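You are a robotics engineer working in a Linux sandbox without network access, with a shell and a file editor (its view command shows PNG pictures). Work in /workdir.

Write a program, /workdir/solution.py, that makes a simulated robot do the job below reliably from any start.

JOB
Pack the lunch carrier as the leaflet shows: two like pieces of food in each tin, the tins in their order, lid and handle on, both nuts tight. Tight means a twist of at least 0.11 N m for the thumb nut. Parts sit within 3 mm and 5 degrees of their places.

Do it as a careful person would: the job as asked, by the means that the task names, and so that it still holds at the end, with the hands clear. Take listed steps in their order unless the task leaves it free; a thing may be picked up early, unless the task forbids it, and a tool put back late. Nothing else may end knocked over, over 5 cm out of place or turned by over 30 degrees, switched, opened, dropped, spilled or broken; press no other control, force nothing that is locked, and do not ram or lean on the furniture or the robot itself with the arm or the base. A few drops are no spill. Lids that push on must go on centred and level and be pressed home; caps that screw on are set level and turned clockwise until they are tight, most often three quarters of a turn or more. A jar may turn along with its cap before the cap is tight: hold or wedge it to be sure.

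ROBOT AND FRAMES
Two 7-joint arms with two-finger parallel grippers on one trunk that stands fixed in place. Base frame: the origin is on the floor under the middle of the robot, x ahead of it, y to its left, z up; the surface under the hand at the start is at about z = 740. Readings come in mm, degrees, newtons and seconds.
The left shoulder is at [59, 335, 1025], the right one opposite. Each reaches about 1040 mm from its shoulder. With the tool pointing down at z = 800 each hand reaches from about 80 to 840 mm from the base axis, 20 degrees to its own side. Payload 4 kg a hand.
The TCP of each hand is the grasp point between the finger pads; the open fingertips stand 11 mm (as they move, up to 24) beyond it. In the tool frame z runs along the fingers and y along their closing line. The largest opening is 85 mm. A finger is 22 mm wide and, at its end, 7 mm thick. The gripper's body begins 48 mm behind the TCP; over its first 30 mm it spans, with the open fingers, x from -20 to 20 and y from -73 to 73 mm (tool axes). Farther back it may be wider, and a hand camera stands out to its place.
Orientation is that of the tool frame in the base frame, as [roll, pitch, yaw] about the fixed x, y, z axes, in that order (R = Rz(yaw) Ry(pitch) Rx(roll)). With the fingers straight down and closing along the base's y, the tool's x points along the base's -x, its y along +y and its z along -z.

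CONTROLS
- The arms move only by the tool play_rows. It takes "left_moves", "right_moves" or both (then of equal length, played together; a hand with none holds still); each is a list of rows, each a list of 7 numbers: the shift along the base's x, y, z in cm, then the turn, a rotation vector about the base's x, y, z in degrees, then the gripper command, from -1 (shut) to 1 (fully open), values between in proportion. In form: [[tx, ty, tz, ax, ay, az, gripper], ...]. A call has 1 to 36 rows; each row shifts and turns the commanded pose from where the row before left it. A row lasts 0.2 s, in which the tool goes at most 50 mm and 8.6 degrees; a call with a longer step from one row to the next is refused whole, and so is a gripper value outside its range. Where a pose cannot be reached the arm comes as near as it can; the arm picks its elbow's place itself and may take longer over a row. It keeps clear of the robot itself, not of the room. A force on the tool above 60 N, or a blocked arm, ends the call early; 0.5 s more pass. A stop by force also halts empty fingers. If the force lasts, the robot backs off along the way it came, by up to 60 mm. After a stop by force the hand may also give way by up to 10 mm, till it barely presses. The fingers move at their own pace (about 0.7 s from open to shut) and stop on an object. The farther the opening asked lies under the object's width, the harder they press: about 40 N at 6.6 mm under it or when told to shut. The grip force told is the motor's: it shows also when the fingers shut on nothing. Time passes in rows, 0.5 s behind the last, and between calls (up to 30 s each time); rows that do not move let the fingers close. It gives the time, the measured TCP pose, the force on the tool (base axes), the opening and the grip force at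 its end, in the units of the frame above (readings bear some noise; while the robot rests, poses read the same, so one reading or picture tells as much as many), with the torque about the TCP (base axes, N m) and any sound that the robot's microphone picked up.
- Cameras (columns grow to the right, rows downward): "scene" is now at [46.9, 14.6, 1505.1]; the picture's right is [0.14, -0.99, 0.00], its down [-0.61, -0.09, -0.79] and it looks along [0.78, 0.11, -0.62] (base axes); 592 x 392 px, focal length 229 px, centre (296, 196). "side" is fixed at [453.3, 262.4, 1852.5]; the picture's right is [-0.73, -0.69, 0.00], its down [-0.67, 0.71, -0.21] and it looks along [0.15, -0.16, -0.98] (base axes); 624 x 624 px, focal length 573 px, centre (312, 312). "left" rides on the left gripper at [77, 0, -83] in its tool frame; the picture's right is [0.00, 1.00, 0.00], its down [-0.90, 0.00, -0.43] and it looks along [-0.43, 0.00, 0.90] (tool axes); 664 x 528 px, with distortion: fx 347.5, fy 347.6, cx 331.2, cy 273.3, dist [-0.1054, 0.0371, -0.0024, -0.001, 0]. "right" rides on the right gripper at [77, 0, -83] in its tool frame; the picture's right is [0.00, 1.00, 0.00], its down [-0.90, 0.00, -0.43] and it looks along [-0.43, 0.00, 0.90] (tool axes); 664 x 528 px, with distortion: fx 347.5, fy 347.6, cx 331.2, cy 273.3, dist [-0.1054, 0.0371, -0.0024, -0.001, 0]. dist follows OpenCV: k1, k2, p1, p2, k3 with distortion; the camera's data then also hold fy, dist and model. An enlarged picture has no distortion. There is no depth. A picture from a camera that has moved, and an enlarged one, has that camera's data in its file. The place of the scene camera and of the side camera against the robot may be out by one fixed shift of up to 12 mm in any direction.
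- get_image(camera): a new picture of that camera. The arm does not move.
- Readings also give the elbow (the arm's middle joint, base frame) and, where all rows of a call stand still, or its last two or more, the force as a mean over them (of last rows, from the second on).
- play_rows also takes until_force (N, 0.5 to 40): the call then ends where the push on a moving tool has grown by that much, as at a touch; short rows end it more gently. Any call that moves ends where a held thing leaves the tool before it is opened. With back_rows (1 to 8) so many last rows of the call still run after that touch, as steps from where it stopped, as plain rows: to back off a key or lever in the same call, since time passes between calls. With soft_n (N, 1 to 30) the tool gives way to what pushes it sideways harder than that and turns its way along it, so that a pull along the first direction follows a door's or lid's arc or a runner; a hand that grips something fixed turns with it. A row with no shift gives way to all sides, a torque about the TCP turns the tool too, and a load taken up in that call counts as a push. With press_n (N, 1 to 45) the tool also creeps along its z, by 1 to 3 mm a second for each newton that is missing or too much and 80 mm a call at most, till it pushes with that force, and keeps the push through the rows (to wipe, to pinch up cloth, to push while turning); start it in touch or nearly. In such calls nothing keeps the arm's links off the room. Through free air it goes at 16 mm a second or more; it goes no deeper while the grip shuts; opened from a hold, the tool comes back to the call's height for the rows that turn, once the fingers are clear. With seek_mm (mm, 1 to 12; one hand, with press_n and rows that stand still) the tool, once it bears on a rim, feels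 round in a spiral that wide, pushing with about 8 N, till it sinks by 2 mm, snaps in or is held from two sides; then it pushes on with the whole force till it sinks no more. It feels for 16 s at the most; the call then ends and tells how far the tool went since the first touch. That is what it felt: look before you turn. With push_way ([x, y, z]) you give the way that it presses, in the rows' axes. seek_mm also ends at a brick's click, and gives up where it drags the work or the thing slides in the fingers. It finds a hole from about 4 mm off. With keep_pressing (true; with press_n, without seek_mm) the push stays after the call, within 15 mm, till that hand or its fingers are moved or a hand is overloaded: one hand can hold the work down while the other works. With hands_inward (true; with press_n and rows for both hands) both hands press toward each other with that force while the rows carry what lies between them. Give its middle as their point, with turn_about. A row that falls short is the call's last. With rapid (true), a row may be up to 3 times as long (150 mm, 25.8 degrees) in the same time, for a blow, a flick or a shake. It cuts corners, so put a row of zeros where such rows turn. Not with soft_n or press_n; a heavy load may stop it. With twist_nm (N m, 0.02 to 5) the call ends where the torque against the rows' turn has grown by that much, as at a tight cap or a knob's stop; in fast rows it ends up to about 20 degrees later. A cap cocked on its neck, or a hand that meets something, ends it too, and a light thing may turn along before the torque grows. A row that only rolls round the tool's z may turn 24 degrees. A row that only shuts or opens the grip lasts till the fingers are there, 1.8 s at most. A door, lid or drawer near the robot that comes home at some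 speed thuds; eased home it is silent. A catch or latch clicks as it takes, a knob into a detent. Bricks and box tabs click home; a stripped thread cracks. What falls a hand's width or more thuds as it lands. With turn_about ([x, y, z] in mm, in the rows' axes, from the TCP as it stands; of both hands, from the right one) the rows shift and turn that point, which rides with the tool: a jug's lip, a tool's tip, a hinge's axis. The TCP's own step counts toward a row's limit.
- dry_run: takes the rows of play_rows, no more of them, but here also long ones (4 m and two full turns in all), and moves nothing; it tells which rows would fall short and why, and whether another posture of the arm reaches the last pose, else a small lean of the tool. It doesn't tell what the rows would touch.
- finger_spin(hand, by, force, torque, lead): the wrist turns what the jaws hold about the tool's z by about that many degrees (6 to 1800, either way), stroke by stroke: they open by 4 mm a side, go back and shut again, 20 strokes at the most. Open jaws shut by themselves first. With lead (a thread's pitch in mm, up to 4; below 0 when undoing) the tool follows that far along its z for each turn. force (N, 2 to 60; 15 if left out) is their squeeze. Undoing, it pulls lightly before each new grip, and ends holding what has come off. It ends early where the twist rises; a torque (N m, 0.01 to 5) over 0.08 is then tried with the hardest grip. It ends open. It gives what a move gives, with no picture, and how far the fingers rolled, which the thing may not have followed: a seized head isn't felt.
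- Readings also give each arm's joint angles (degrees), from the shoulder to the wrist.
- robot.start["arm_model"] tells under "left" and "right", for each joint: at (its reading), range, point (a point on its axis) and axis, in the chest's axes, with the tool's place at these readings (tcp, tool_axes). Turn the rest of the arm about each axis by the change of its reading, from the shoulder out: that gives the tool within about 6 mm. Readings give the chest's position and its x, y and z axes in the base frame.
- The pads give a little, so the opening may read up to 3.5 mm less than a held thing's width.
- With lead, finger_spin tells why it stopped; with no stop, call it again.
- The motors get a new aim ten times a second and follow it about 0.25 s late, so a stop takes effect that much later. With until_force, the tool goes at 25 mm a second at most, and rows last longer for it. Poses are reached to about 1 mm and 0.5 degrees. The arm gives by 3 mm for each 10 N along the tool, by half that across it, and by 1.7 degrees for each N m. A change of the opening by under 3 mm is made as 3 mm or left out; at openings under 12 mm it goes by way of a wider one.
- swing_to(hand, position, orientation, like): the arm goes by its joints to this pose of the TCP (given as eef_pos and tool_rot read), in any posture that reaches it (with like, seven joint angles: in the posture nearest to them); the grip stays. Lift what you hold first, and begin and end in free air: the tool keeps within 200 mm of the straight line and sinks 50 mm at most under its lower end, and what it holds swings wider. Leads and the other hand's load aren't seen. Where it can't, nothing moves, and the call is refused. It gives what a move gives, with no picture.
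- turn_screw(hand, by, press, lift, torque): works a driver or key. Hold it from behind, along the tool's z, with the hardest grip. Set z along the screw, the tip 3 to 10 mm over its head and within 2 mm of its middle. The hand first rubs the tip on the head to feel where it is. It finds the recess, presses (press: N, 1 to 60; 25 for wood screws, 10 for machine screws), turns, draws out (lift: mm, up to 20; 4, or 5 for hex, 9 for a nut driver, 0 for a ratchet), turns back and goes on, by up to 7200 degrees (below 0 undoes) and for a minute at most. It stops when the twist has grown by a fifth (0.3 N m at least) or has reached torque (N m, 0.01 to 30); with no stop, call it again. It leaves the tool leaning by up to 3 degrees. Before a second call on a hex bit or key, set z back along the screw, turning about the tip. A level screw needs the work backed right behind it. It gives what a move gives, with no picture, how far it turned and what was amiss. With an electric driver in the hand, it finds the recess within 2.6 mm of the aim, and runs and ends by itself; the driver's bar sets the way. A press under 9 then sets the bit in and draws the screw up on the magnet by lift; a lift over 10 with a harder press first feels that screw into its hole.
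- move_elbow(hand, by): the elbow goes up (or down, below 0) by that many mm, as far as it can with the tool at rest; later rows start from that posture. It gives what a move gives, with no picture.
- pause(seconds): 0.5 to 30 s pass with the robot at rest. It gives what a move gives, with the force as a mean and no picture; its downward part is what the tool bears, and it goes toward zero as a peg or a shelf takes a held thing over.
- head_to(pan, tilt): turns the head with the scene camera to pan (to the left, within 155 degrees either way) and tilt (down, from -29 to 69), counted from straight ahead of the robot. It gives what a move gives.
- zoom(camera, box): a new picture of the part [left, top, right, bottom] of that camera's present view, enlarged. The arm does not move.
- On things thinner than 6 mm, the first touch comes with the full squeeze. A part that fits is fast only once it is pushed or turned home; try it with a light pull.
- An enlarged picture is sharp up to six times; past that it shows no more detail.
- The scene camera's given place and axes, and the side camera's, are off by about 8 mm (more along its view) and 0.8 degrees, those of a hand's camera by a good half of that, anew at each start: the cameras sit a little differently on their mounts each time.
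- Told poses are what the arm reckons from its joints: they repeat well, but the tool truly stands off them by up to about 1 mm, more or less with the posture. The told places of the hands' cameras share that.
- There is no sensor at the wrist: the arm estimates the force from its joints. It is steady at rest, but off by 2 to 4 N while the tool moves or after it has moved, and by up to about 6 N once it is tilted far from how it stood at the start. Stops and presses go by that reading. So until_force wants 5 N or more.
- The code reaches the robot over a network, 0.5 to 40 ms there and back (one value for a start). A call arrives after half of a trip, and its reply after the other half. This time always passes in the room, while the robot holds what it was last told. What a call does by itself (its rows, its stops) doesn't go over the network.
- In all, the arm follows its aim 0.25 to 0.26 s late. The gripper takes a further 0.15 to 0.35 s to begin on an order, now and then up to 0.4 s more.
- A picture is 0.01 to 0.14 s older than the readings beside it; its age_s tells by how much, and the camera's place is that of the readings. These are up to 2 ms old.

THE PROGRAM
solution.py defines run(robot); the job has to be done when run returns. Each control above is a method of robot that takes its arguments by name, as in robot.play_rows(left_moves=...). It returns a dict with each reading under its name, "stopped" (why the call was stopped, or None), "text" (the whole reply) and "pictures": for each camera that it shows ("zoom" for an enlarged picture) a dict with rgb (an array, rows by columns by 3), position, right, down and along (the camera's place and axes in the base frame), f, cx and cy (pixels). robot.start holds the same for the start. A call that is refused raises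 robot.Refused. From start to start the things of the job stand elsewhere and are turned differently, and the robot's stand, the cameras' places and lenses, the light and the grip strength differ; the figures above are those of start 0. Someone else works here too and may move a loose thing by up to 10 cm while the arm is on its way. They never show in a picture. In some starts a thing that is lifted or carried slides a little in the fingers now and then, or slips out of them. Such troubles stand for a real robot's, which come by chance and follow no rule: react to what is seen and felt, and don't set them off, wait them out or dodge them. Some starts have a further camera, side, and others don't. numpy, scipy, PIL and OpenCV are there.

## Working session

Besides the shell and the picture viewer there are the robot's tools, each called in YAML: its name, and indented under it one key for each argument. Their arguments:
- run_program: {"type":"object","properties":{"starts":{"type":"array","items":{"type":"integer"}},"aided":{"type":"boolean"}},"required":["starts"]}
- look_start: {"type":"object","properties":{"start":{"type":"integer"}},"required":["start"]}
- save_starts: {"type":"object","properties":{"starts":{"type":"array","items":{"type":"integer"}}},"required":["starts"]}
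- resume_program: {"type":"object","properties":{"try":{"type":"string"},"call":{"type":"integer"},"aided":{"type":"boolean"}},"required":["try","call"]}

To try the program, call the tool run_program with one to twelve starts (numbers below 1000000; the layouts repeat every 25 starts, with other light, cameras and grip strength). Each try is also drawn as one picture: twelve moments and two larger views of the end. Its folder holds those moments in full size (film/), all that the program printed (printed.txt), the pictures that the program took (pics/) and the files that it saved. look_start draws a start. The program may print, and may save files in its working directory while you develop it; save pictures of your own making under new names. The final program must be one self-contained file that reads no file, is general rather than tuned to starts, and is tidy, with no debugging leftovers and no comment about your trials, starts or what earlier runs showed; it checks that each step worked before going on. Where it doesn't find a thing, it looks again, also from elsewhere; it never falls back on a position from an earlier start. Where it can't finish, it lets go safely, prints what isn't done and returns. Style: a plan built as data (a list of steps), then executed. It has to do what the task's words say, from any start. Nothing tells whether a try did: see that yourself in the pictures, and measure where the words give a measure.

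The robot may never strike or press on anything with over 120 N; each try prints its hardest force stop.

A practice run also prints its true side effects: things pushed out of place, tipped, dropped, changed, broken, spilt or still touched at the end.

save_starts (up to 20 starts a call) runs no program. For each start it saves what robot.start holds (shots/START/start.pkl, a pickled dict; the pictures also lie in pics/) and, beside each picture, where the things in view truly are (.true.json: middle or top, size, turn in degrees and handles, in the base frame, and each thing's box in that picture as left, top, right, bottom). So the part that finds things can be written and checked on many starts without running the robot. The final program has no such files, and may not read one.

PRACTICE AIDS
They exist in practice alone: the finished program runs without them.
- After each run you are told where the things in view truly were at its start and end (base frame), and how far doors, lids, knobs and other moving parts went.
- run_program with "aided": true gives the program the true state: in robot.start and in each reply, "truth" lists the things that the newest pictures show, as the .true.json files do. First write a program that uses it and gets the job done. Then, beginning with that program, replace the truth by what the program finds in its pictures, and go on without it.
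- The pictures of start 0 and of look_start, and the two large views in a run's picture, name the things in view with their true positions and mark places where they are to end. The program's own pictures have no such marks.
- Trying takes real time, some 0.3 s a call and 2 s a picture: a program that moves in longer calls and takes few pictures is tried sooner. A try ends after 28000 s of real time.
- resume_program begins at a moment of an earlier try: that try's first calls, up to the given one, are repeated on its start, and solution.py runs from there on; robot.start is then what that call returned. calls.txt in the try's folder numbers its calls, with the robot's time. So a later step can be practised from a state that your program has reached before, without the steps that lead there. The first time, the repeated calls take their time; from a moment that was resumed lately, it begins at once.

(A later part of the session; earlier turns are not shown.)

```bash
cd /workdir; cat src/p4*
```

```text
# ---------------------------------------------------------------------------------- arms

SHOULDERS = {"left": np.array([60, 330, 1025]), "right": np.array([60, -330, 1025])}
WRIST_TO_TCP, ARM_REACH = 309.5, 720
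TWIST_SPAN = 143
EASY_POSTURE = [0, 25, 0, 85, 0, 70, 0]
FULL_OPENING = 85
STILL = np.zeros(6)
TRAVEL_HEIGHT = TABLE + 260
NOMINAL_MOUNT = pose((77, 0, -82)) @ pose(turn=(0, -25.5, 0)) @ spin(90)


def gripper_boxes(gap):
    """The hand as boxes (low corner, high corner) in the tool frame; the fingers come first."""
    face, tip = gap / 2, 24.3 - 13.3 * (gap / FULL_OPENING) ** 2.3
    finger = np.array([[(-11, face, tip - 38), (11, face + 7.5, tip)],
                       [(-8, face + 7, tip - 32), (8, face + 14, tip - 7)],
                       [(-13, face, tip - 60), (13, face + 21, tip - 32)],
                       [(-19.5, face + 8, -55), (19.5, face + 32.5, tip - 42)]])
    body = [[(-20, -max(face + 31, 58), -80), (20, max(face + 31, 58), -48)],
            [(-42, -42, -330), (42, 42, -78)],
            [(55, -22, -110), (100, 22, -66)],
            [(-62, -45, -170), (80, 45, -98)]]
    return np.vstack([finger, np.sort(finger * (1, -1, 1), axis=1), body])


def box_corners(box):
    return np.stack(np.meshgrid(*box.T), -1).reshape(-1, 3)


def clearance(tools, gap, obstacles):
    """For each tool pose, the least distance from the hand to the balls (x, y, z, radius)."""
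    points = carried(inv(tools), obstacles[:, :3])
    least = np.full(len(tools), np.inf)
    for low, high in gripper_boxes(gap):
        outside = np.maximum(np.maximum(low - points, points - high), 0)
        least = np.minimum(least, np.min(norm(outside, axis=-1) - obstacles[:, 3], axis=-1))
    return least


def lean_and_yaw(tool):
    """A tool's orientation as a yaw about the vertical, followed by a lean away from it."""
    axis = np.cross((0, 0, -1), tool[..., :3, 2])
    lean = axis / (norm(axis, axis=-1, keepdims=True) + 1e-12) * tilt_of(tool)[..., None]
    return lean, bearing(-(pose(turn=-lean) @ tool)[..., :3, 0])


class Link:
    """The robot and its newest readings."""

    def __init__(self, robot):
        self.robot, self.readings = robot, robot.start

    def call(self, control, **arguments):
        try:
            reply = getattr(self.robot, control)(**arguments)
        except self.robot.Refused as refusal:
            raise Trouble(f"{control} was refused: {refusal}") from refusal
        if "left_eef_pos" in reply:
            self.readings = reply
        return reply


class Arm:
    """One arm with its gripper and camera."""

    def __init__(self, link, side):
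        self.link, self.side = link, side
        self.shoulder = SHOULDERS[side]
        self.mount = NOMINAL_MOUNT
        self.opening = FULL_OPENING
        self.is_parked = False
        self.load = None    # the thing that it holds
        self.grip = None    # the tool's pose in that thing's frame, as last measured
        self.anchor = None  # the same, as it was taken or after it last slid

    def reading(self, name):
        return self.link.readings[f"{self.side}_{name}"]

    @property
    def tool(self):
        turn = Rotation.from_euler("xyz", self.reading("tool_rot"), degrees=True)
        return pose(self.reading("eef_pos"), turn.as_rotvec(degrees=True))

    @property
    def gap(self):
        return self.reading("finger_gap")

    def is_at(self, tool):
        miss = inv(self.tool) @ tool
        return norm(place_of(miss)) < 5 and norm(turn_of(miss)) < 3

    def to_wrist(self, tools):
        return place_of(tools) - WRIST_TO_TCP * tools[..., :3, 2] - self.shoulder

    def overreach(self, tools):
        return norm(self.to_wrist(tools), axis=-1) - ARM_REACH

    def twist(self, tools):
        """The hand's yaw against the arm's own direction; the last joint bounds it."""
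        return (lean_and_yaw(tools)[1] - bearing(self.to_wrist(tools))) % 360

    def within_reach(self, tools):
        """The poses, drawn in toward the shoulder at the same height if they lie too far out."""
        wrist = self.to_wrist(tools)
        share = np.sqrt(ARM_REACH ** 2 - wrist[..., 2] ** 2) / norm(wrist[..., :2], axis=-1)
        return pose(np.minimum(share - 1, 0)[..., None] * wrist * (1, 1, 0)) @ tools

    def play(self, rows, **options):
        """Plays rows of (shift, turn) and tells why they were cut short, if they were."""
        grip = 2 * self.opening / FULL_OPENING - 1
        rows = [[*(float(mm) / 10 for mm in row[:3]), *map(float, row[3:]), grip] for row in rows]
        for first in range(0, len(rows), 36):
            reply = self.link.call("play_rows", **{f"{self.side}_moves": rows[first:first + 36]},
                                   **options)
            if reply["stopped"]:
                return reply["stopped"]
        return None

    def rows(self, targets, step, turn):
        """Rows along straight lines, turning the way round that the last joint allows."""
        rows = []
        for start, end in zip((self.tool, *targets), targets):
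            (lean, yaw), (end_lean, end_yaw) = lean_and_yaw(start), lean_and_yaw(end)
            swing = end_yaw - yaw
            swing += 360 * round((self.twist(end) - self.twist(start) - swing) / 360)
            shift = place_of(end) - place_of(start)
            count = int(max(norm(shift) / step, np.hypot(swing, norm(end_lean - lean)) / turn)) + 1
            share = np.linspace(0, 1, count + 1)
            path = pose(turn=lean + np.outer(share, end_lean - lean)) @ spin(yaw + swing * share)
            rows += [[*shift / count, *change] for change in turn_of(path[1:] @ inv(path[:-1]))]
        return rows

    def move(self, *targets, step=45, turn=7.5):
        """Goes through free air from pose to pose."""
        for poses in (targets, targets[-1:]):
            stopped = self.play([*self.rows(poses, step, turn), STILL])
            if stopped:
                raise Trouble(f"the {self.side} arm {stopped}")
            if self.is_at(targets[-1]):
                return
        raise Trouble(f"the {self.side} arm fell short")

    def ladder(self, tool, height):
        """Poses from this one up to a height, as straight as the arm's reach allows."""
        top = max(height - tool[2, 3], 0)
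        rises = [rise for rise in (45, 120) if rise < top - 20] + [top]
        return [self.within_reach(raised(tool, rise)) for rise in rises]

    def rise(self):
        if self.tool[2, 3] < TRAVEL_HEIGHT - 5:
            self.move(*self.ladder(self.tool, TRAVEL_HEIGHT))

    def travel(self, target, height=TRAVEL_HEIGHT):
        """Goes up, across at this height and down to a pose."""
        up, down = self.ladder(self.tool, height), self.ladder(target, height)[::-1]
        self.move(*up, up[-1], down[0], *down, target)

    def feel(self, *targets, force, step=4):
        """Goes slowly from pose to pose and tells whether it met something on the way."""
        return bool(self.play(self.rows(targets, step, 2), until_force=force))

    def set_jaws(self, opening):
        """Tells whether the fingers went all their way."""
        self.opening = opening
        return not self.play([STILL, STILL])

    def swing(self, target):
        """Goes to a pose by the joints, into the arm's easiest posture."""
        angles = Rotation.from_matrix(target[:3, :3]).as_euler("xyz", degrees=True)
        self.link.call("swing_to", hand=self.side, position=place_of(target).tolist(),
                       orientation=angles.tolist(), like=EASY_POSTURE)

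    def snap(self):
        """A picture with its tool pose; the picture's axes tell that more finely."""
        picture = self.link.call("get_image", camera=self.side)["pictures"][self.side]
        axes = np.transpose([picture["right"], picture["down"], picture["along"]])
        turn = Rotation.from_matrix(axes @ NOMINAL_MOUNT[:3, :3].T).as_rotvec(degrees=True)
        return picture, pose(self.reading("eef_pos"), turn), self.gap

    def view(self, snapshot=None):
        picture, tool, gap = snapshot or self.snap()
        fingers = [carried(tool, box_corners(box)) for box in gripper_boxes(gap)[:-3]]
        return View(picture, tool @ self.mount, tool).cover(fingers)

    def calibrate(self, snapshots):
        """Finds how the camera sits on the hand from pictures of the open and shut fingers."""
        middle = [box_corners(np.array([(-25, -22, -45), (25, 22, 40)]))]
        outside = [middle[0] + (0, 46 * side, 0) for side in SIDES]
        views = [View(picture, NOMINAL_MOUNT, None).cover(middle if gap > 40 else outside)
                 for picture, _, gap in snapshots]
        frame = best_of(pads_shape, views, grid(*[np.arange(-9, 9.1, 1.5)] * 3), 1.2)
        frame, quality = fit(pads_shape, views, frame, (9, 9, 9, 1, 1, 1), (1.5, 1, 0.7, 0.5, 0.5))
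        if quality < 0.4:
            raise Trouble(f"the {self.side} camera does not show its fingers clearly")
        self.mount = inv(frame) @ NOMINAL_MOUNT
```

```bash
cd /workdir; cat src/p5*
```

```text
# ---------------------------------------------------------------------------------- parts

FIXED = 1e-3
SURE = 0.55
WORKSPACE = (400, 1000, -470, 800)


@dataclass(frozen=True, eq=False)
class Kind:
    """How a sort of part looks and how it is taken."""
    name: str
    shape: Callable
    solids: list                  # upright cylinders: x, y, radius, bottom, top
    ring: tuple                   # a circle to find it by: radius, height, distance from the middle
    probe: np.ndarray = None      # points whose colour tells it from other things
    looks_right: Callable = None  # of that colour's red, green and blue
    is_round: bool = False
    grips: np.ndarray = None      # tool poses in the part's frame
    play: tuple = None            # how far it may lie off that grip, along and about its axes
    opening: float = 0            # of the jaws on the way in
    squeeze: float = 0            # the opening asked for to hold it
    width: float = 0              # the opening that is read when it is held
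    release: float = 0            # the opening that lets it go

    @property
    def symmetries(self):
        return spin(np.arange(0, 360, 15 if self.is_round else 180))

    @property
    def height(self):
        return max(top for *_, top in self.solids)

    @property
    def radius(self):
        return max(np.hypot(x, y) + radius for x, y, radius, *_ in self.solids)

    @property
    def standing(self):
        """How far a pose of it on a floor may be out; a small thing does not show its height."""
        return 5, 5, 1 if self.height > 28 else FIXED, FIXED, FIXED, FIXED if self.is_round else 5

    def slips(self, tool, grip):
        """The poses in which it may lie if it has slid or swung between the pads."""
        x, _, z, _, pitch, _ = self.play
        along = np.arange(-4, 5) * x
        swings = grid(z=np.arange(-4, 8) * z, pitch=np.arange(-6, 7) * pitch)
        swings = (pose((0, 0, 12)) @ swings @ pose((0, 0, -12)))[:, None]
        if self is TIN:  # sliding along its round wall turns it
            return (tool @ swings @ inv(grip) @ spin(along)).reshape(-1, 4, 4)
        return (tool @ grid(along) @ swings @ inv(grip)).reshape(-1, 4, 4)


def grips_at(point, depth, tilts, yaws=(0,), rolls=(0,), rise=0):
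    """Tool poses with this point `depth` beyond the TCP; `rise` is mm for each degree of tilt."""
    return np.array([raised(pointing(point, yaw, tilt), rise * abs(tilt))
                     @ pose(turn=(roll, 0, 0)) @ pose((0, 0, -depth))
                     for yaw, tilt, roll in product(yaws, tilts, rolls)])


def spot(height, radius):
    return arc((0, 0, height), radius, 16)[:, :3]


def food(name, profile, squeeze, looks_right):
    return Kind(name, food_shape(profile), [(0, 0, 21.5, 0, 16), (0, 0, 14, 0, profile[-1][1])],
                (21, 9, 0), spot(16, 10), looks_right, is_round=True,
                grips=grips_at((0, 0, 3), 22, (0, 6, 12), rise=0.12),
                play=(FIXED, FIXED, 1, FIXED, FIXED, FIXED),
                opening=56, squeeze=squeeze, width=41.5, release=50)


def is_leaf_green(red, green, blue):
    return green > 0.98 * red and red < 190 and blue < 0.9 * green


TIN_EARS = [(x * side, 0, 10, EAR_UNDERSIDE, 32) for x in (65, 75) for side in SIDES]
HANDLE_FEET = [(x * side, 0, 15, 0, HANDLE_FOOT) for x in (45, 60, 73) for side in SIDES]
FRAME_RODS = [(ROD_X * side, 0, *size) for side in SIDES
              for size in ((14, 0, FRAME_TOP), (3, 0, ROD_TOP))]

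FRAME = Kind("frame", frame_shape, [(0, 0, 63, 0, FRAME_TOP), *FRAME_RODS], (62.5, 6, 0),
             spot(FRAME_TOP, 40), lambda red, green, blue: blue > 0.55 * red)
TIN = Kind("tin", tin_shape, [(0, 0, TIN_RADIUS, 0, TIN_HEIGHT), *TIN_EARS], (57.1, 39, 0),
           grips=np.vstack([grips_at((0, 58.6 * side, 26), 10, (0, 8, 16, 24, -8, -16), (0, 180))
                            for side in SIDES]),
           play=(2, 1, 2, 2, 3, 2), opening=30, squeeze=0, width=4, release=20)
LID = Kind("lid", lid_shape, [(0, 0, 60, 0, LID_FACE), (0, 0, 11.2, LID_FACE, 29)],
           (60, LID_FACE, 0), spot(29, 5), lambda red, green, blue: red < 150, is_round=True,
           grips=grips_at((0, 0, 21), 17, (0, 10, 20, 28, 35), rise=0.06),
           play=(2, 0.4, 2, 0.5, 3, FIXED), opening=50, squeeze=0, width=22.3, release=45)
HANDLE = Kind("handle", handle_shape, HANDLE_GRIP + HANDLE_FEET, (12.55, HANDLE_FOOT, ROD_X),
              grips=grips_at((0, 0, BAR_HEIGHT), 8, (0, 8, 16, 24, -8, -16), (0,),
                             (0, 8, 16, 24, -8, -16, -24)),
              play=(3, 1, 2, 2, 3, 1.5), opening=50, squeeze=0, width=18.7, release=45)
NUT = Kind("nut", nut_shape, [(0, 0, 12.5, 0, NUT_HEIGHT)], (NUT_RADIUS, NUT_HEIGHT, 0),
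           spot(NUT_HEIGHT, 8), lambda red, green, blue: red > 90 and blue < 0.93 * green,
           is_round=True, grips=grips_at((0, 0, 10), 16.5, (22, 28, 35), rise=0.12),
           play=(1.5, 0.4, 1, FIXED, 1, FIXED), opening=42, squeeze=20, width=24, release=33)
VINE_LEAF = food("vine leaf", [(19, 2), (21.1, 8), (21.1, 13), (19.8, 16.5), (12, 21)], 38.3,
                 is_leaf_green)
KIBBEH = food("kibbeh", [(19, 1), (21.1, 6), (20.6, 12), (17, 19.5), (7, 26)], 41,
              lambda red, green, blue: green < 0.66 * red)
BISCUIT = food("biscuit", [(19, 1), (20.9, 4.5), (20.2, 11), (16, 18), (6, 22)], 40.7,
               lambda red, green, blue: green > 0.78 * red and not is_leaf_green(red, green, blue))
FOODS = (VINE_LEAF, KIBBEH, BISCUIT)
TIN_COLOURS = ("red", "yellow", "green")  # by the share of green in their enamel


def looks_like(kind, views, frame):
    return kind.probe is None or kind.looks_right(*colour_at(views, frame, kind.probe))


def locate(kind, views, region, height, count):
    """The agreement and pose of each thing of this kind that stands at this height."""
    radius, level, offset = kind.ring
    sightings = []
    for middle in find_rings(views, region, height + level, radius, count):
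        near = [view for view in views
                if view.shows(view.project(middle + spot(0, radius))).mean() > 0.3]
        if not near or any(apart(pose(middle), other) < offset + 5 for _, other in sightings):
            continue
        guess = pose(middle - (0, 0, level))
        if not kind.is_round:
            turns = guess @ spin(np.arange(0, 360 if offset else 180, 2)) @ pose((-offset, 0, 0))
            merits = [agreement(kind.shape, near, some, 1.5)
                      for some in np.split(turns, len(turns) // 15)]
            guess = turns[np.argmax(np.concatenate(merits))]
        frame, quality = fit(kind.shape, near, guess, kind.standing)
        if quality > SURE and looks_like(kind, near, frame):
            sightings.append((quality, frame))
    return sightings


def enamel_green(views, frame):
    """The share of green against red in a tin's outer wall."""
    colours = []
    for view in views:
        eye, wall = view.eye(frame), arc((0, 0, 22), 60, 60)
        sight = (eye - wall[:, :3]) / norm(eye - wall[:, :3], axis=1, keepdims=True)
        facing = np.sum(sight * wall[:, 6:9], axis=1) > 0.25
        if facing.any():
            colours += list(view.colours(carried(frame, wall[facing, :3])))
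    red, green, _ = np.median(colours, axis=0) + 1 if colours else (np.nan,) * 3
    return green / red


def platter_outline(views):
    """Points round the rim of the largest blue thing on the table, or None."""
    points = ground_plan(WORKSPACE, TABLE + PLATTER_RIM - 2, 3)
    votes = 0
    for view in views:
        pixels = view.project(points)
        red, _, blue = np.moveaxis(sample(view.rgb, pixels).astype(int), -1, 0)
        votes = votes + view.shows(pixels) * np.where(blue > 1.1 * red + 5, 1, -1)
    count, labels, sizes, _ = cv2.connectedComponentsWithStats(np.uint8(votes > 0))
    if count < 2:
        return None
    blue = points[labels == 1 + np.argmax(sizes[1:, cv2.CC_STAT_AREA])]
    corners = cv2.boxPoints(cv2.minAreaRect(np.float32(blue[:, :2])))
    rim = np.vstack([np.linspace(a, b, 30) for a, b in zip(corners, np.roll(corners, 1, 0))])
    return np.c_[rim, np.full(len(rim), TABLE + PLATTER_RIM)]


def is_within(outline, points):
    """Whether the points lie inside the outline's convex hull in the ground plan."""
    return Delaunay(outline[:, :2]).find_simplex(points[..., :2]) >= 0


@dataclass(eq=False)
class Thing:
    name: str
    kind: Kind
    frame: np.ndarray = None
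    is_lost: bool = False

    def balls(self):
        """Its upper outlines and thin rods as balls (x, y, z, radius)."""
        balls = []
        for x, y, radius, bottom, top in self.kind.solids:
            if radius < 4:
                balls += [(x, y, z, radius) for z in np.arange(top - 2, bottom, -7)]
            else:
                outline = arc((x, y, top), radius, int(0.6 * radius) + 4)
                balls += [(*point, 0) for point in outline[:, :3]]
        balls = np.array(balls)
        return np.c_[carried(self.frame, balls[:, :3]), balls[:, 3]]

    def hulls(self):
        return [carried(self.frame, np.vstack([spot(z, radius * 1.03) + (x, y, 0) for z in levels]))
                for x, y, radius, *levels in self.kind.solids]

    def covers(self, frame):
        """Whether it stands where this pose is."""
        x, y, z = place_of(inv(self.frame) @ frame)
        return -30 < z < 3 and any(np.hypot(x - cx, y - cy) < radius
                                   for cx, cy, radius, *_ in self.kind.solids)


class Bench:
    """What is known of the things on the table and of what is packed."""

    def __init__(self):
        self.carrier = Thing("frame", FRAME)
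        self.parts = [*[Thing(f"{colour} tin", TIN) for colour in TIN_COLOURS],
                      *[Thing(kind.name, kind) for kind in (LID, HANDLE, NUT, NUT, *FOODS, *FOODS)]]
        self.seats = {}  # for each packed part, its pose on the carrier
        self.platter = None

    @property
    def loose(self):
        return [thing for thing in self.parts if thing not in self.seats]

    def packed(self, *kinds):
        return [thing for thing in self.seats if thing.kind in kinds]

    def others(self, but=()):
        return [thing for thing in (self.carrier, *self.parts)
                if thing not in but and thing.frame is not None and not thing.is_lost]

    def obstacles(self, but=()):
        return np.vstack([np.c_[self.platter, np.zeros(len(self.platter))],
                          *[thing.balls() for thing in self.others(but)]])

    def top(self):
        """The height of the carrier with all that is packed."""
        return max(thing.frame[2, 3] + thing.kind.height for thing in (self.carrier, *self.seats))

    def is_on_table(self, points):
        """Whether the points lie among the things, which all stand on the table."""
        return is_within(self.obstacles(), points)

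    def floor_under(self, frame):
        """The height at which a loose thing rests here."""
        tins = self.packed(TIN)
        if tins and not self.packed(LID) and apart(frame, tins[-1].frame) < TIN_RADIUS - 15:
            return tins[-1].frame[2, 3] + TIN_FLOOR
        return TABLE + PLATTER_FLOOR * is_within(self.platter, place_of(frame))

    def note(self, thing, frame):
        """Notes where a thing is; the carrier's ends keep their names and its contents follow."""
        if thing is self.carrier and thing.frame is not None:
            frame = frame @ spin(180 * (abs(wrap(yaw_of(frame) - yaw_of(thing.frame))) > 90))
            for part, seat in self.seats.items():
                part.frame = frame @ seat
        thing.frame, thing.is_lost = frame, False

    def search(self, things, views, region, count):
        """The poses of what looks like these like things and is not known as something else."""
        kind = self.carrier_kind() if things == [self.carrier] else things[0].kind
        known = [thing for thing in self.others(things) if kind.name != "carrier"
                 or thing not in self.seats]
        floors = {TABLE}
        if kind in (NUT, *FOODS):
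            floors |= {TABLE + PLATTER_FLOOR, self.floor_under(self.carrier.frame)}
        sightings = [(quality, frame) for floor in floors
                     for quality, frame in locate(kind, views, region, floor, count)
                     if (len(floors) == 1 or self.floor_under(frame) == floor)
                     and not any(thing.covers(frame) for thing in known)]
        return [frame for _, frame in sorted(sightings, key=lambda sighting: -sighting[0])]

    def take_stock(self, views):
        """Finds all that stands loose in pictures of the whole table; tells what it misses."""
        self.platter = platter_outline(views)
        if self.platter is None:
            return ["platter"]
        missing = []
        standing = self.loose + [self.carrier] * (not self.seats)
        for kind, count in ((FRAME, 5), (TIN, 6), (LID, 6), (HANDLE, 30), (NUT, 14),
                            *[(food, 12) for food in FOODS]):
            things = [thing for thing in standing if thing.kind is kind]
            frames = self.search(things, views, WORKSPACE, count)[:len(things)] if things else []
            if kind is TIN:
                greens = [enamel_green(views, frame) for frame in frames]
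                frames = [frames[k] for k in np.argsort(greens) if np.isfinite(greens[k])]
            if len(frames) == len(things):
                for thing, frame in zip(things, frames):
                    self.note(thing, frame)
            elif kind is FRAME:
                return [kind.name]
            else:
                missing.append(kind.name)
        return missing

    def confirm(self, thing, views):
        """Measures a thing where it should be; tells whether it is there."""
        kind = self.carrier_kind() if thing is self.carrier else thing.kind
        frame, quality = settle(kind.shape, views, thing.frame, kind.standing)
        if quality > SURE and looks_like(kind, views, frame):
            self.note(thing, frame)
            return True
        return False

    def follow(self, thing, views, span=140):
        """Finds a thing where it should be or where it has been moved; tells whether it could."""
        if not thing.is_lost and self.confirm(thing, views):
            return True
        x, y, _ = place_of(thing.frame)
        region = np.clip((x - span, x + span), *WORKSPACE[:2]), np.clip((y - span, y + span), *WORKSPACE[2:])
        frames = self.search([thing], views, np.concatenate(region), 12 + span // 30)
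        if frames:
            self.note(thing, frames[0])
        return bool(frames)

    def carrier_kind(self):
        """How the carrier looks from above with what is packed so far."""
        layers = self.packed(TIN, LID)
        if not layers:
            return FRAME
        shown = layers[-1:] + self.packed(HANDLE)
        levels = [self.seats[thing][2, 3] for thing in shown]
        stack = [(0, 0, TIN_RADIUS, 0, levels[0] + shown[0].kind.ring[1])]
        tall = [(x, y, radius, self.seats[thing][2, 3] + bottom, self.seats[thing][2, 3] + top)
                for thing in self.packed(HANDLE) for x, y, radius, bottom, top in HANDLE_GRIP]
        nuts = [(*self.seats[nut][:2, 3], 12.5, stack[0][4], self.seats[nut][2, 3] + NUT_HEIGHT)
                for nut in self.packed(NUT)]

        def shape(eye):
            top, *handle = (lifted(thing.kind.shape, eye, z) for thing, z in zip(shown, levels))
            rods = unhidden(self.rods_shape(eye), eye, stack)
            return unhidden(np.vstack([unhidden(np.vstack([top, rods]), eye, tall), *handle]),
                            eye, nuts)

        radius, level, _ = shown[0].kind.ring
        return Kind("carrier", shape, FRAME.solids, (radius, levels[0] + level, 0))

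    def rods_shape(self, eye, sides=SIDES):
        """The rods above all that is threaded on them."""
        levels = [self.seats[thing][2, 3] + (32 if thing.kind is TIN else HANDLE_FOOT)
                  for thing in self.packed(TIN, HANDLE)]
        return np.vstack([rod_shape(eye, side, max([60, *levels]) + 2) for side in sides])
```

```bash
cd /workdir; cat src/p6*
```

```text
# ---------------------------------------------------------------------------------- planning

TIN_LEANS = grid(roll=(0, -5, 5, -10, 10, -14, 14))
FOOD_LEANS = np.array([raised(pose(turn=turn), -0.35 * norm(turn)) for turn in
                       [(0, 0, 0), *spot(0, 5)[::2], *spot(0, 10)]])
CARRIER_PLAN = np.array([(0, 0, 63), (ROD_X, 0, 14), (-ROD_X, 0, 14)])


def leaning(tools, leans, depth):
    """Each tool pose with each lean about the point that lies `depth` beyond its TCP."""
    pivot = pose((0, 0, depth))
    return (tools[:, None] @ pivot @ leans @ inv(pivot)).reshape(-1, 4, 4)


def strain(arm, tools, gap, obstacles, rise):
    """How awkward it is to come down to each tool pose, straight over the last `rise` mm.

    It is infinite where the arm does not reach or the hand would touch something.
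    """
    over = arm.overreach(raised(tools, rise))
    twist = np.abs(arm.twist(tools) - 180)
    able = (over < 0) & (twist < TWIST_SPAN)
    room = np.zeros(len(tools))
    if able.any():
        near = obstacles[norm(obstacles[:, :2] - place_of(tools)[:, :2].mean(0), axis=1) < 330]
        near = np.vstack([near, (0, 0, 0, 0)])
        room[able] = np.min([clearance(arm.within_reach(raised(tools[able], height)), gap, near)
                             for height in (0, 60, 120)], axis=0)
    backward = np.maximum(-tools[:, 2, 0], 0)
    cost = (0.1 * np.maximum(over + 30, 0) + 0.1 * np.maximum(twist - 100, 0) + 0.005 * twist
            + 0.8 * np.maximum(12 - room, 0) + 0.2 * tilt_of(tools) + 20 * backward)
    return np.where(able & (room > 1), cost, np.inf)


def way_in(arm, bench, thing, grip):
    """The cost and tool pose of the best way to take a thing with this grip."""
    kind, but, penalty = thing.kind, [thing], 0
    tools = levelled(thing.frame) @ kind.symmetries @ grip
    if kind is TIN:
        tools = leaning(tools, TIN_LEANS, 10)
        lift = place_of(tools @ inv(grip))[:, 2] - thing.frame[2, 3]
        penalty = np.where(lift > -0.1, 0.8 * lift, np.inf)
    elif kind in FOODS and bench.floor_under(thing.frame) > TABLE + PLATTER_FLOOR:
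        along_divider = spin(yaw_of(bench.carrier.frame) + np.array([90, 270]))
        tools, but = pose(place_of(thing.frame)) @ along_divider @ grip, [thing, *bench.seats]
    costs = penalty + strain(arm, tools, kind.opening, bench.obstacles(but), 45)
    return costs.min(), tools[np.argmin(costs)]


def way_down(arm, bench, thing, grip, goal):
    """The cost and tool pose of the best way to set a thing that is held so at its goal."""
    kind, but, rise = thing.kind, [thing], 40
    if kind in FOODS:
        tools = leaning(goal @ spin([90, 270]) @ grip, FOOD_LEANS, 20)
        but = [thing, *bench.seats]
    else:
        tools = goal @ kind.symmetries @ grip
    if kind is TIN:
        rise = TABLE + ROD_TOP - goal[2, 3]
    costs = strain(arm, tools, kind.release, bench.obstacles(but), rise)
    return costs.min(), tools[np.argmin(costs)]


def choose_grasp(arms, bench, thing, goal):
    """The cost, arm, grip and tool pose that suit both taking the thing and setting it down."""
    options = []
    for arm, grip in product(arms, thing.kind.grips):
        cost, tool = way_in(arm, bench, thing, grip)
        if np.isfinite(cost):
            cost += way_down(arm, bench, thing, grip, goal)[0] + 2 * arm.is_parked
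        options.append((cost, arm, grip, tool))
    return min(options, key=lambda option: option[0])


def slide_path(start, end, count):
    """Level poses from one carrier pose to another, or to each of many, the short way round."""
    share = np.linspace(0, 1, count).reshape(-1, *[1] * (end.ndim - 2))
    turn = wrap(yaw_of(end) - yaw_of(start), 180)
    places = place_of(start) + share[..., None] * (place_of(end) - place_of(start)) * (1, 1, 0)
    return pose(places) @ spin(yaw_of(start) + share * turn)


def carrier_room(frames, points):
    """For each carrier pose, its distance from the nearest of these points in the ground plan."""
    middles = carried(frames, CARRIER_PLAN * (1, 1, 0))[..., :2]
    return np.min(cKDTree(points[:, :2]).query(middles)[0] - CARRIER_PLAN[:, 2], axis=-1)


def is_in_the_way(nuts, start, spots):
    """Whether each nut would be swept by the carrier's slide or crowded by it afterward."""
    path = slide_path(start, spots, 12)
    return np.array([(carrier_room(path, place_of(nut)[None]).min(axis=0) < 32)
                     | (carrier_room(spots, place_of(nut)[None]) < 60) for nut in nuts])


def work_spot(bench, turner, helper):
    """Where the carrier is best packed: both arms reach it, and `turner` can turn both nuts."""
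    here = levelled(bench.carrier.frame)
    places = ground_plan((450, 800, -100, 480), here[2, 3], 12).reshape(-1, 3)
    across = bearing(places - turner.shoulder) + 90
    spots = np.vstack([here[None], *[pose(places) @ spin(across + more) for more in (-8, 0, 8)]])
    nuts = [thing for thing in bench.loose if thing.kind is NUT]
    fixed = bench.obstacles(but=[bench.carrier, *bench.seats, *nuts])
    path = slide_path(here, spots, 12)
    room = carrier_room(path, fixed)
    over = np.max([turner.overreach(pointing(place_of(spots @ pose((ROD_X * side, 0, 215))), 0))
                   for side in SIDES], axis=0)
    skew = np.abs(wrap(yaw_of(spots) - bearing(place_of(spots) - turner.shoulder) - 90, 180))
    stretch = norm((place_of(spots) - helper.shoulder)[:, :2], axis=1)
    on_table = bench.is_on_table(carried(spots, spot(0, 63))).all(axis=1)
    cost = (0.03 * apart(spots, here) + 0.3 * skew + 0.3 * np.maximum(over + 25, 0)
            + 0.25 * np.maximum(stretch - 690, 0) + 0.5 * np.maximum(50 - room[-1], 0)
            + 0.7 * np.maximum(25 - room.min(axis=0), 0) + 5 * (np.arange(len(spots)) > 0)
            + 3 * is_in_the_way([nut.frame for nut in nuts], here, spots).sum(axis=0))
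    able = (over < 0) & (skew < 18) & on_table & (room.min(axis=0) >= min(8, room[0, 0] - 1))
    if not able.any():
        raise Trouble("there is no free place for the carrier within reach")
    return spots[np.argmin(np.where(able, cost, np.inf))]


def free_places(bench, thing):
    """The poses at which a thing can stand on the table with room for a hand."""
    places = pose(ground_plan(WORKSPACE, TABLE, 15).reshape(-1, 3))
    room = cKDTree(bench.obstacles(but=[thing])[:, :2]).query(place_of(places)[:, :2])[0]
    places = places[(room > max(65, thing.kind.radius + 15))
                    & bench.is_on_table(carried(places, spot(0, 15))).all(axis=1)
                    & ~is_within(bench.platter, place_of(places))]
    if not len(places):
        raise Trouble(f"there is no free place for the {thing.name}")
    return places


def place_aside(bench, nut, spot_for_carrier, turner):
    """A free place for a nut that is in the carrier's way."""
    places = free_places(bench, nut)
    over = turner.overreach(pointing(place_of(raised(places, 80)), 0))
    cost = (apart(places, nut.frame) + 3 * np.maximum(over + 20, 0)
            + 3 * np.maximum(170 - apart(places, spot_for_carrier), 0)
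            + 1000 * is_in_the_way(places, bench.carrier.frame, spot_for_carrier))
    return places[np.argmin(cost)]


def slide_tools(arm, bench, tool, target):
    """The tool poses that draw the carrier toward its target, as far as the arm can go."""
    path = slide_path(bench.carrier.frame, target, 25)
    tools = path @ inv(path[0]) @ tool
    others = bench.obstacles(but=[bench.carrier, *bench.seats])
    able = ((arm.overreach(raised(tools, 45)) < 0) & (np.abs(arm.twist(tools) - 180) < TWIST_SPAN)
            & (clearance(tools, TIN.release, others) > 5))
    return tools[:np.argmin(np.append(able, False))]


def choose_slide(arms, bench, tin, target):
    """The cost, arm, grip and tool pose for drawing the carrier along by a tin's wall."""
    options = []
    for arm, grip in product(arms, TIN.grips):
        tool = levelled(tin.frame) @ grip
        count = len(slide_tools(arm, bench, tool, target))
        cost = strain(arm, tool[None], TIN.opening, bench.obstacles(but=[tin]), 45)[0]
        cost += 1.6 * (25 - count) + 2 * arm.is_parked
        options.append((cost if count > 1 else np.inf, arm, grip, tool))
    return min(options, key=lambda option: option[0])


def overlook(arm, tool, point, height):
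    """The hand turned as `tool`, at this height, with the point well in its camera's view."""
    sight, offset = tool[:3, :3] @ (-0.3, 0, 1), tool[:3, :3] @ place_of(NOMINAL_MOUNT)
    eye = point + sight * (height + offset[2] - point[2]) / sight[2]
    return arm.within_reach(pose(eye - offset - place_of(tool)) @ tool)


def vantage(arm, view, tool, needed, wanted, enough):
    """A pose level with `tool` from which a share of these points shows past what `view` covers."""
    tools = arm.within_reach(grid(*[np.arange(-135, 136, 15)] * 2) @ tool)
    merit = -0.0012 * apart(tools, tool)
    for points, weight in ((needed, 1), (wanted, 0.5)):
        margins = np.vstack([points + shift for shift in spot(0, 8)[::4]])
        shown = view.shows(view.project(carried(view.tool @ inv(tools), margins)))
        merit += weight * np.minimum(shown.mean(axis=1), enough)
    return tools[np.argmax(merit)]
```

```bash
cd /workdir; cat src/p7*
```

```text
# ---------------------------------------------------------------------------------- the job

PARKING = {"left": pointing((430, 480, 1020), 180), "right": pointing((450, -380, 1020), 180)}
SURVEY_STOPS = {"left": (570, 350, 130), "right": (-290, -60)}
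SURVEY_STANCES = ((510, 1060, 35), (590, 1020, 20), (440, 1040, 40))  # x, z and tilt
LOOKOUTS = ((0, 70), (0, -70), (80, 0), (-80, 0))
HOVER = 7
NUDGES = ((0, 0), (0, 0), (1.3, 0), (-1.3, 0), (0, 1.3), (0, -1.3))
NUT_SEAT, NUT_ON_ROD, NUT_GRIP, PITCH = 135, 141, 27.5, 1
HALF_STROKE = 40
TIGHT_TWIST = 0.2  # N m; well over the 0.11 asked for, as the arm's reading is coarse


class Packer:
    """The robot at its bench; its steps can be begun again after any trouble."""

    def __init__(self, robot):
        link = Link(robot)
        self.arms = self.turner, self.helper = Arm(link, "left"), Arm(link, "right")
        self.bench = Bench()

    # Moving and looking

    def use(self, arm):
        """Sends the other arm out of this one's way."""
        for other in self.arms:
            if other is not arm:
                self.park(other)
        arm.is_parked = False

    def park(self, arm):
        if not arm.is_parked:
            arm.travel(PARKING[arm.side])
            arm.is_parked = True

    def reset(self, arm):
        """Parks an empty hand with its arm in an easy posture."""
        arm.move(*arm.ladder(arm.tool, TRAVEL_HEIGHT + 30))
        arm.swing(PARKING[arm.side])
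        arm.is_parked = True

    def scan(self, arm, x, z, tilt):
        """Views of this arm's side of the table; they also calibrate its camera."""
        self.use(arm)
        snapshots = []
        arm.opening = FULL_OPENING
        for y in SURVEY_STOPS[arm.side]:
            arm.move(pointing((x, y, z), 180, tilt))
            snapshots.append(arm.snap())
            arm.set_jaws(FULL_OPENING - arm.opening)
            snapshots.append(arm.snap())
        arm.calibrate(snapshots)
        return [arm.view(snapshot) for snapshot in snapshots]

    def overview(self, stance):
        for arm in self.arms:
            self.reset(arm)
        return [view for arm in self.arms[::-1] for view in self.scan(arm, *stance)]

    def survey(self):
        """Finds everything on the table, from other stances if the first does not do."""
        for stance in SURVEY_STANCES:
            missing = self.bench.take_stock(self.overview(stance))
            if not missing:
                return
        raise Trouble(f"not seen: {', '.join(missing)}")

    def look(self, arm):
        """A view past the fingers and their load, which also tells how the load lies in them."""
        view, thing = arm.view(), arm.load
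        if thing is None:
            return view
        kind = thing.kind
        frame, quality = fit(kind.shape, [view], view.tool @ inv(arm.anchor), kind.play)
        slipped = best_of(kind.shape, [view], kind.slips(view.tool, arm.anchor), 0.7)
        slipped, merit = fit(kind.shape, [view], slipped, kind.play, FINE)
        if merit > quality + 0.03:
            frame, quality, arm.anchor = slipped, merit, inv(slipped) @ view.tool
        if quality < 0.42:
            thing.frame, thing.is_lost, arm.load = levelled(frame, TABLE), True, None
            raise Trouble(f"the {thing.name} is not in the hand")
        thing.frame, arm.grip = frame, inv(frame) @ view.tool
        return view.cover(thing.hulls())

    def seek(self, arm, thing):
        """Looks for a thing round about its last place, and then over the whole table."""
        self.use(arm)
        views = []
        for x, y in LOOKOUTS:
            point = place_of(thing.frame) + (x, y, 0)
            tool = pointing(point, bearing(point - arm.shoulder) + 180, 15)
            arm.travel(overlook(arm, arm.tool if arm.load else tool, point, TRAVEL_HEIGHT + 20))
            views.append(self.look(arm))
            if len(views) > 1 and self.bench.follow(thing, views, 220):
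                return
        if arm.load or not self.bench.follow(thing, self.overview(SURVEY_STANCES[0]), 1000):
            raise Trouble(f"the {thing.name} is not to be seen")

    def find(self, arm, thing, view):
        """Measures a thing and its neighbours; tells whether it was where it was expected."""
        bench, expected = self.bench, thing.frame
        if not bench.follow(thing, [view]):
            self.seek(arm, thing)
            return False
        for other in bench.loose:
            rim = carried(other.frame, spot(other.kind.ring[1], other.kind.radius + 5))
            if (other not in (thing, arm.load) and apart(other.frame, thing.frame) < 260
                    and view.shows(view.project(rim)).all()):
                bench.follow(other, [view])
        turn = 0 if thing.kind.is_round else wrap(yaw_of(thing.frame) - yaw_of(expected))
        return apart(thing.frame, expected) < 10 and abs(turn) < 8

    # Taking

    def approach(self, thing, choose):
        """Brings a hand just over a thing; `choose` gives the cost, arm, grip and tool pose.

        Returns the arm and the tool pose in which it is to shut.
        """
        bench = self.bench
        body = bench.carrier if thing in bench.seats else thing
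        for _ in range(4):
            cost, arm, grip, tool = choose()
            if not np.isfinite(cost):
                raise Trouble(f"no hand can take the {thing.name}")
            self.use(arm)
            arm.rise()
            arm.opening = thing.kind.opening
            arm.travel(overlook(arm, tool, place_of(thing.frame), TRAVEL_HEIGHT))
            planned, far = levelled(thing.frame), arm.view()
            if not self.find(arm, body, far):
                continue
            if thing.kind.is_round:
                planned = pose(place_of(planned)) @ spin(yaw_of(tool @ inv(grip)))
                thing.frame = pose(place_of(thing.frame)) @ spin(yaw_of(planned))
            hold = inv(planned) @ tool
            arm.travel(raised(thing.frame @ hold, 45))
            near = arm.view()
            if bench.confirm(body, [near]) and bench.confirm(body, [far, near]):
                return arm, thing.frame @ hold
        raise Trouble(f"the {thing.name} does not stay in one place")

    def grasp(self, arm, thing, tool):
        """Goes down to the tool pose, shuts the fingers and checks what lies between them."""
        kind = thing.kind
        if kind in FOODS:
            if not arm.feel(raised(tool, 4), raised(tool, -14), force=5, step=2.5):
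                raise Trouble(f"there is no floor under the {thing.name}")
            lift = arm.tool[2, 3] + 2.7 - tool[2, 3]
            if lift > 4:
                raise Trouble(f"the fingers met something by the {thing.name}")
            arm.move(raised(tool, lift))
            thing.frame = raised(thing.frame, lift)
        elif arm.feel(tool, force=7):
            raise Trouble(f"the fingers met something by the {thing.name}")
        for tighter in (0, 0.3, 0.6):
            is_shut = arm.set_jaws(max(kind.squeeze - tighter, 0))
            if is_shut and arm.reading("finger_force") > 0.6 and abs(arm.gap - kind.width) < 3.5:
                return
            arm.set_jaws(kind.opening)
        raise Trouble(f"the fingers did not close on the {thing.name}")

    def take(self, thing, goal):
        """Picks a thing up in a way that suits its goal, and returns the arm."""
        if thing.is_lost:
            self.seek(min(self.arms, key=lambda arm: apart(pose(arm.shoulder), thing.frame)), thing)
        arm, tool = self.approach(thing, lambda: choose_grasp(self.arms, self.bench, thing, goal))
        self.grasp(arm, thing, tool)
        grip = inv(thing.frame) @ arm.tool
        if thing.kind.is_round:
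            grip = pose((0, -grip[1, 3], 0)) @ grip
        arm.load, arm.grip, arm.anchor = thing, grip, grip
        arm.move(raised(arm.tool, 25), step=9)
        return arm

    # Putting

    def let_go(self, arm):
        thing = arm.load
        thing.frame, arm.load = arm.tool @ inv(arm.grip), None
        arm.set_jaws(thing.kind.release)

    def carrying_height(self, arm):
        """The tool's height at which its load passes over everything."""
        return self.bench.top() + 18 + arm.grip[2, 3]

    def set_down(self, arm, goal):
        """Stands the load at a free place."""
        thing = arm.load
        self.look(arm)
        cost, tool = way_down(arm, self.bench, thing, arm.grip, goal)
        if not np.isfinite(cost):
            raise Trouble(f"the {thing.name} cannot be set down")
        rest = tool @ inv(arm.grip)
        arm.travel(raised(tool, 20), self.carrying_height(arm))
        self.look(arm)
        arm.feel(raised(rest @ arm.grip, 0.5 if thing.kind in FOODS else -2), force=6, step=3)
        self.let_go(arm)
        thing.frame = levelled(thing.frame, goal[2, 3])

    def guide(self, kind, seat):
        """The edges of the carrier that a part of this kind has to be fitted to."""
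        if kind is NUT:
            return lambda eye: self.bench.rods_shape(eye, [np.sign(seat[0, 3])])
        return self.bench.rods_shape if kind in (TIN, HANDLE) else self.bench.carrier_kind().shape

    def bring(self, arm, seat):
        """Carries the load to the carrier; returns its seated pose on that and a view of it."""
        bench, thing, carrier = self.bench, arm.load, self.bench.carrier
        view = self.look(arm)
        for _ in range(3):
            goal = carrier.frame @ seat
            cost, tool = way_down(arm, bench, thing, arm.grip, goal)
            if not np.isfinite(cost):
                raise Trouble(f"the {thing.name} cannot be brought to its place")
            rest = inv(carrier.frame) @ tool @ inv(arm.grip)
            above = raised(tool, self.carrying_height(arm) - tool[2, 3])
            eye = place_of(inv(carrier.frame) @ above @ arm.mount)
            edges = [carried(carrier.frame, shape(eye)[:, :3])
                     for shape in (self.guide(thing.kind, seat), bench.carrier_kind().shape)]
            enough = 0.5 if thing.kind in FOODS else 1
            arm.travel(vantage(arm, view, above, *edges, enough), above[2, 3])
            view = self.look(arm)
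            if self.find(arm, carrier, view):
                return rest, view
        raise Trouble("the carrier does not stay in one place")

    def aim(self, arm, rest, entry, far):
        """Holds the load just over where it enters and measures it against the carrier."""
        bench, kind, carrier = self.bench, arm.load.kind, self.bench.carrier
        hover = raised(carrier.frame @ rest @ arm.grip, entry + HOVER)
        arm.travel(hover, max(arm.tool[2, 3], hover[2, 3]))
        views = [far, self.look(arm)]
        if not bench.confirm(carrier, views):
            raise Trouble("the carrier has been moved")
        spread = (1, 1, FIXED, FIXED, FIXED, FIXED if kind is NUT else 1)
        bench.note(carrier, fit(self.guide(kind, rest), views, carrier.frame, spread, FINE)[0])

    def lower(self, arm, goal, entry):
        """Feels the load down from over its entry; tells whether it has reached its goal."""
        thing, tool = arm.load, goal @ arm.grip
        if thing.kind in FOODS:
            arm.feel(raised(tool, entry), raised(tool, 1), force=6)
            return arm.tool[2, 3] < tool[2, 3] + 4
        force = 6 if thing.kind is TIN else 9
        arm.feel(raised(tool, entry + 3), raised(tool, max(entry - 10, -2)), force=force, step=2)
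        self.look(arm)
        height = thing.frame[2, 3] - goal[2, 3]
        if height < entry - 3 and tilt_of(thing.frame) < 3 and entry > 10:
            arm.feel(raised(arm.tool, -height - 2), force=force + 2, step=5)
            self.look(arm)
            height = thing.frame[2, 3] - goal[2, 3]
        return height < 3 and tilt_of(thing.frame) < 4

    def inspect(self, arm, thing, seat):
        """Looks whether a part that has been let go sits at its seat, and notes it as packed."""
        bench, kind = self.bench, thing.kind
        arm.move(raised(arm.tool, 45))
        views, height = [arm.view()], bench.top() + 75
        arm.travel(overlook(arm, arm.tool, place_of(thing.frame), height), height)
        views.append(arm.view())
        guess = levelled(thing.frame, (bench.carrier.frame @ seat)[2, 3])
        frame, quality = settle(kind.shape, views, guess, kind.standing)
        if kind not in FOODS:
            frame, quality = fit(kind.shape, views, frame, (2, 2, 2, 2, 2, kind.standing[5]))
        bench.seats[thing] = seat
        is_seen = bench.confirm(bench.carrier, views) and quality > 0.45
        error = inv(thing.frame) @ frame
        if not (is_seen and norm(place_of(error)) < 2.5 and tilt_of(error) < 2.5):
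            del bench.seats[thing]
            thing.frame, thing.is_lost = frame, not is_seen
            raise Trouble(f"the {thing.name} does not sit right")

    # Steps

    def pack(self, name, seat):
        """Brings a loose part of this name to its seat on the carrier."""
        bench = self.bench
        arm = next((arm for arm in self.arms if arm.load), None)
        if arm is None:
            goal = bench.carrier.frame @ seat
            thing = min((thing for thing in bench.loose if thing.name == name),
                        key=lambda thing: (not thing.is_lost, apart(thing.frame, goal)))
            arm = self.take(thing, goal)
        thing = arm.load
        entry = {TIN: ROD_TOP - EAR_UNDERSIDE - seat[2, 3], HANDLE: ROD_TOP - seat[2, 3],
                 NUT: ROD_TOP - seat[2, 3], LID: LID_SPIGOT}.get(thing.kind, TIN_HEIGHT - TIN_FLOOR)
        rest, far = self.bring(arm, seat)
        for x, y in NUDGES:
            self.aim(arm, rest, entry, far)
            nudge = pose(arm.tool[:3, :3] @ (x, y, 0) * (1, 1, 0))
            if self.lower(arm, nudge @ bench.carrier.frame @ rest, entry):
                self.let_go(arm)
                self.inspect(arm, thing, seat)
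                return
        raise Trouble(f"the {thing.name} does not go in")

    def draw_near(self):
        """Slides the carrier by its tin to where both hands can work on it."""
        bench, carrier = self.bench, self.bench.carrier
        target = work_spot(bench, self.turner, self.helper)
        for nut in [thing for thing in bench.loose if thing.kind is NUT]:
            holder = next((arm for arm in self.arms if arm.load is nut), None)
            if holder or nut.is_lost or is_in_the_way([nut.frame], carrier.frame, target)[0]:
                goal = place_aside(bench, nut, target, self.turner)
                self.set_down(holder or self.take(nut, goal), goal)
        for _ in range(3):
            skew = wrap(yaw_of(target) - yaw_of(carrier.frame), 180)
            if apart(carrier.frame, target) < 12 and abs(skew) < 8:
                return
            self.slide(target)
        raise Trouble("the carrier does not come along")

    def slide(self, target):
        bench, carrier, tin = self.bench, self.bench.carrier, self.bench.packed(TIN)[-1]
        arm, tool = self.approach(tin, lambda: choose_slide(self.arms, bench, tin, target))
        self.grasp(arm, tin, tool)
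        arm.feel(tool, *slide_tools(arm, bench, tool, target), force=15, step=8)
        bench.note(carrier, levelled(arm.tool @ inv(tool) @ carrier.frame, carrier.frame[2, 3]))
        arm.set_jaws(TIN.release)
        arm.travel(overlook(arm, arm.tool, place_of(carrier.frame), TRAVEL_HEIGHT))
        self.find(arm, carrier, arm.view())

    # Nuts

    def stroke(self, nut):
        """The first and last tool pose of a clockwise stroke that keeps clear of the handle."""
        arm = self.turner
        outward = bearing(place_of(nut.frame) - place_of(self.bench.carrier.frame))
        angles = outward + np.arange(HALF_STROKE, -HALF_STROKE - 1, -2)
        tools = pointing(place_of(nut.frame) + (0, 0, NUT_GRIP), angles)
        able = (np.abs(arm.twist(tools) - 180) < TWIST_SPAN + 8) & (arm.overreach(tools) < 0)
        if able.sum() < 15:
            raise Trouble("the nut is out of reach")
        return tools[able][[0, -1]]

    def gauge(self, nut, height=0):
        """Looks from both ends of the stroke; returns how far the nut stands over its seat."""
        arm, bench, carrier = self.turner, self.bench, self.bench.carrier
        shape, views = bench.carrier_kind().shape, []
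        for end in (1, 0):
            tool = raised(self.stroke(nut)[end], height)
            if not arm.is_at(tool):
                arm.move(tool, turn=20)
            views.append(arm.view())
            top, quality = fit(nut_shape, views, nut.frame, (2, 2, 1, FIXED, FIXED, FIXED))
            guess = pose((place_of(top) - place_of(nut.frame)) * (1, 1, 0)) @ carrier.frame
            turns = turned(guess, np.outer(np.arange(-30, 5), (0, 0, 1)), place_of(top))
            frame, merit = fit(shape, views, best_of(shape, views, turns, 0.8),
                               (1, 1, 1, FIXED, FIXED, 2))
            if min(quality, merit) < 0.4:
                raise Trouble("the nut is not where it was")
            bench.seats[nut] = inv(frame) @ top
            bench.note(carrier, frame)
        return nut.frame[2, 3] - TABLE - NUT_SEAT

    def reach_for(self, nut):
        """Puts the open fingers round a nut; returns how far that stands over its seat."""
        arm, carrier = self.turner, self.bench.carrier
        self.use(arm)
        arm.rise()
        arm.opening = NUT.release
        middle = place_of(raised(carrier.frame, NUT_SEAT))
        arm.travel(overlook(arm, self.stroke(nut)[1], middle, TRAVEL_HEIGHT + 20))
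        self.find(arm, carrier, arm.view())
        arm.travel(raised(self.stroke(nut)[1], 30))
        gap = self.gauge(nut, 30)
        if arm.feel(self.stroke(nut)[0], force=7):
            raise Trouble("the fingers met something by the nut")
        return gap

    def turn(self, nut, is_near, balks):
        """One stroke. `balks` counts how often in a row the twist has ended the turning."""
        arm, (first, last) = self.turner, self.stroke(nut)
        if norm(place_of(first) - place_of(arm.tool)) > 0.8:
            arm.move(first)
        arm.set_jaws(NUT.squeeze)
        if abs(arm.gap - NUT.width) > 2.5:
            raise Trouble("the fingers did not close on the nut")
        while balks < 3 and (left := wrap(yaw_of(arm.tool) - yaw_of(last))) > 8:
            yaw = yaw_of(arm.tool)
            rows = arm.rows([raised(last, -PITCH * left / 360)], 1, 5 if is_near else 14)
            has_balked = arm.play(rows, twist_nm=TIGHT_TWIST * (1 if is_near else 2))
            balks = (balks if wrap(yaw - yaw_of(arm.tool)) < 25 else 0) + bool(has_balked)
            if not has_balked:
                break
        arm.set_jaws(NUT.release)
        return balks

    def screw(self, side, until_gap=-np.inf):
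        """Turns a nut down to this gap, or else until it is tight."""
        bench = self.bench
        nut = next(nut for nut in bench.packed(NUT) if bench.seats[nut][0, 3] * side > 0)
        gap, balks, travel = self.reach_for(nut), 0, 0
        for _ in range(45):
            if gap < until_gap:
                return
            yaw = yaw_of(bench.carrier.frame)
            balks = self.turn(nut, gap < 1.8 or balks > 0, balks)
            gap = self.gauge(nut)
            travel += gap < 0.8
            if balks >= 3 or wrap(yaw - yaw_of(bench.carrier.frame)) > 5 or travel > 9:
                if gap > 2:
                    raise Trouble("the nut is stuck above its seat")
                return
        raise Trouble("the nut does not come tight")

    # Clearing up

    def finish(self):
        for arm in self.arms:
            self.park(arm)

    def recover(self):
        """Brings the hands up and finds out what they still hold."""
        for arm in self.arms:
            if arm.load:
                arm.move(*arm.ladder(arm.tool, self.carrying_height(arm)))
                with suppress(Trouble):
                    self.look(arm)
            if not (arm.load or arm.is_parked):
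                if arm.reading("finger_force") > 1:
                    arm.set_jaws(arm.gap + 10)
                self.reset(arm)

    def retire(self):
        """Puts down what is held and takes the hands away."""
        self.recover()
        for arm in self.arms:
            if arm.load:
                places = free_places(self.bench, arm.load)
                self.set_down(arm, places[np.argmin(apart(places, pose(arm.shoulder)))])
        self.finish()


@dataclass(frozen=True)
class Step:
    title: str
    action: Callable
    arguments: tuple = ()


def packing(name, x=0, y=0, z=0):
    return Step(f"pack the {name}", Packer.pack, (name, pose((x, y, z))))


def filling(food, tier):
    height = FRAME_TOP + TIN_HEIGHT * tier + TIN_FLOOR
    return [packing(food, y=29 * side, z=height) for side in SIDES]


PLAN = [
    Step("find the parts", Packer.survey),
    packing("green tin", z=FRAME_TOP),
    Step("draw the carrier near", Packer.draw_near),
    *filling("vine leaf", 0),
    packing("red tin", z=FRAME_TOP + TIN_HEIGHT),
    *filling("kibbeh", 1),
    packing("yellow tin", z=FRAME_TOP + 2 * TIN_HEIGHT),
    *filling("biscuit", 2),
    packing("lid", z=121),
    packing("handle", z=131),
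    packing("nut", x=ROD_X, z=NUT_ON_ROD),
    Step("run the first nut down", Packer.screw, (1, 1.2)),
    packing("nut", x=-ROD_X, z=NUT_ON_ROD),
    Step("tighten the second nut", Packer.screw, (-1,)),
    Step("tighten the first nut", Packer.screw, (1,)),
    Step("try the second nut again", Packer.screw, (-1,)),
    Step("take the hands away", Packer.finish),
]
ATTEMPTS = 5


def run(robot):
    packer = Packer(robot)
    for number, step in enumerate(PLAN):
        for attempt in range(ATTEMPTS):
            try:
                if attempt:
                    packer.recover()
                step.action(packer, *step.arguments)
                break
            except Trouble as trouble:
                print(f"{step.title}: {trouble}")
        else:
            with suppress(Trouble):
                packer.retire()
            print("Not done: " + "; ".join(step.title for step in PLAN[number:]))
            return
    print("The lunch carrier is packed.")
```

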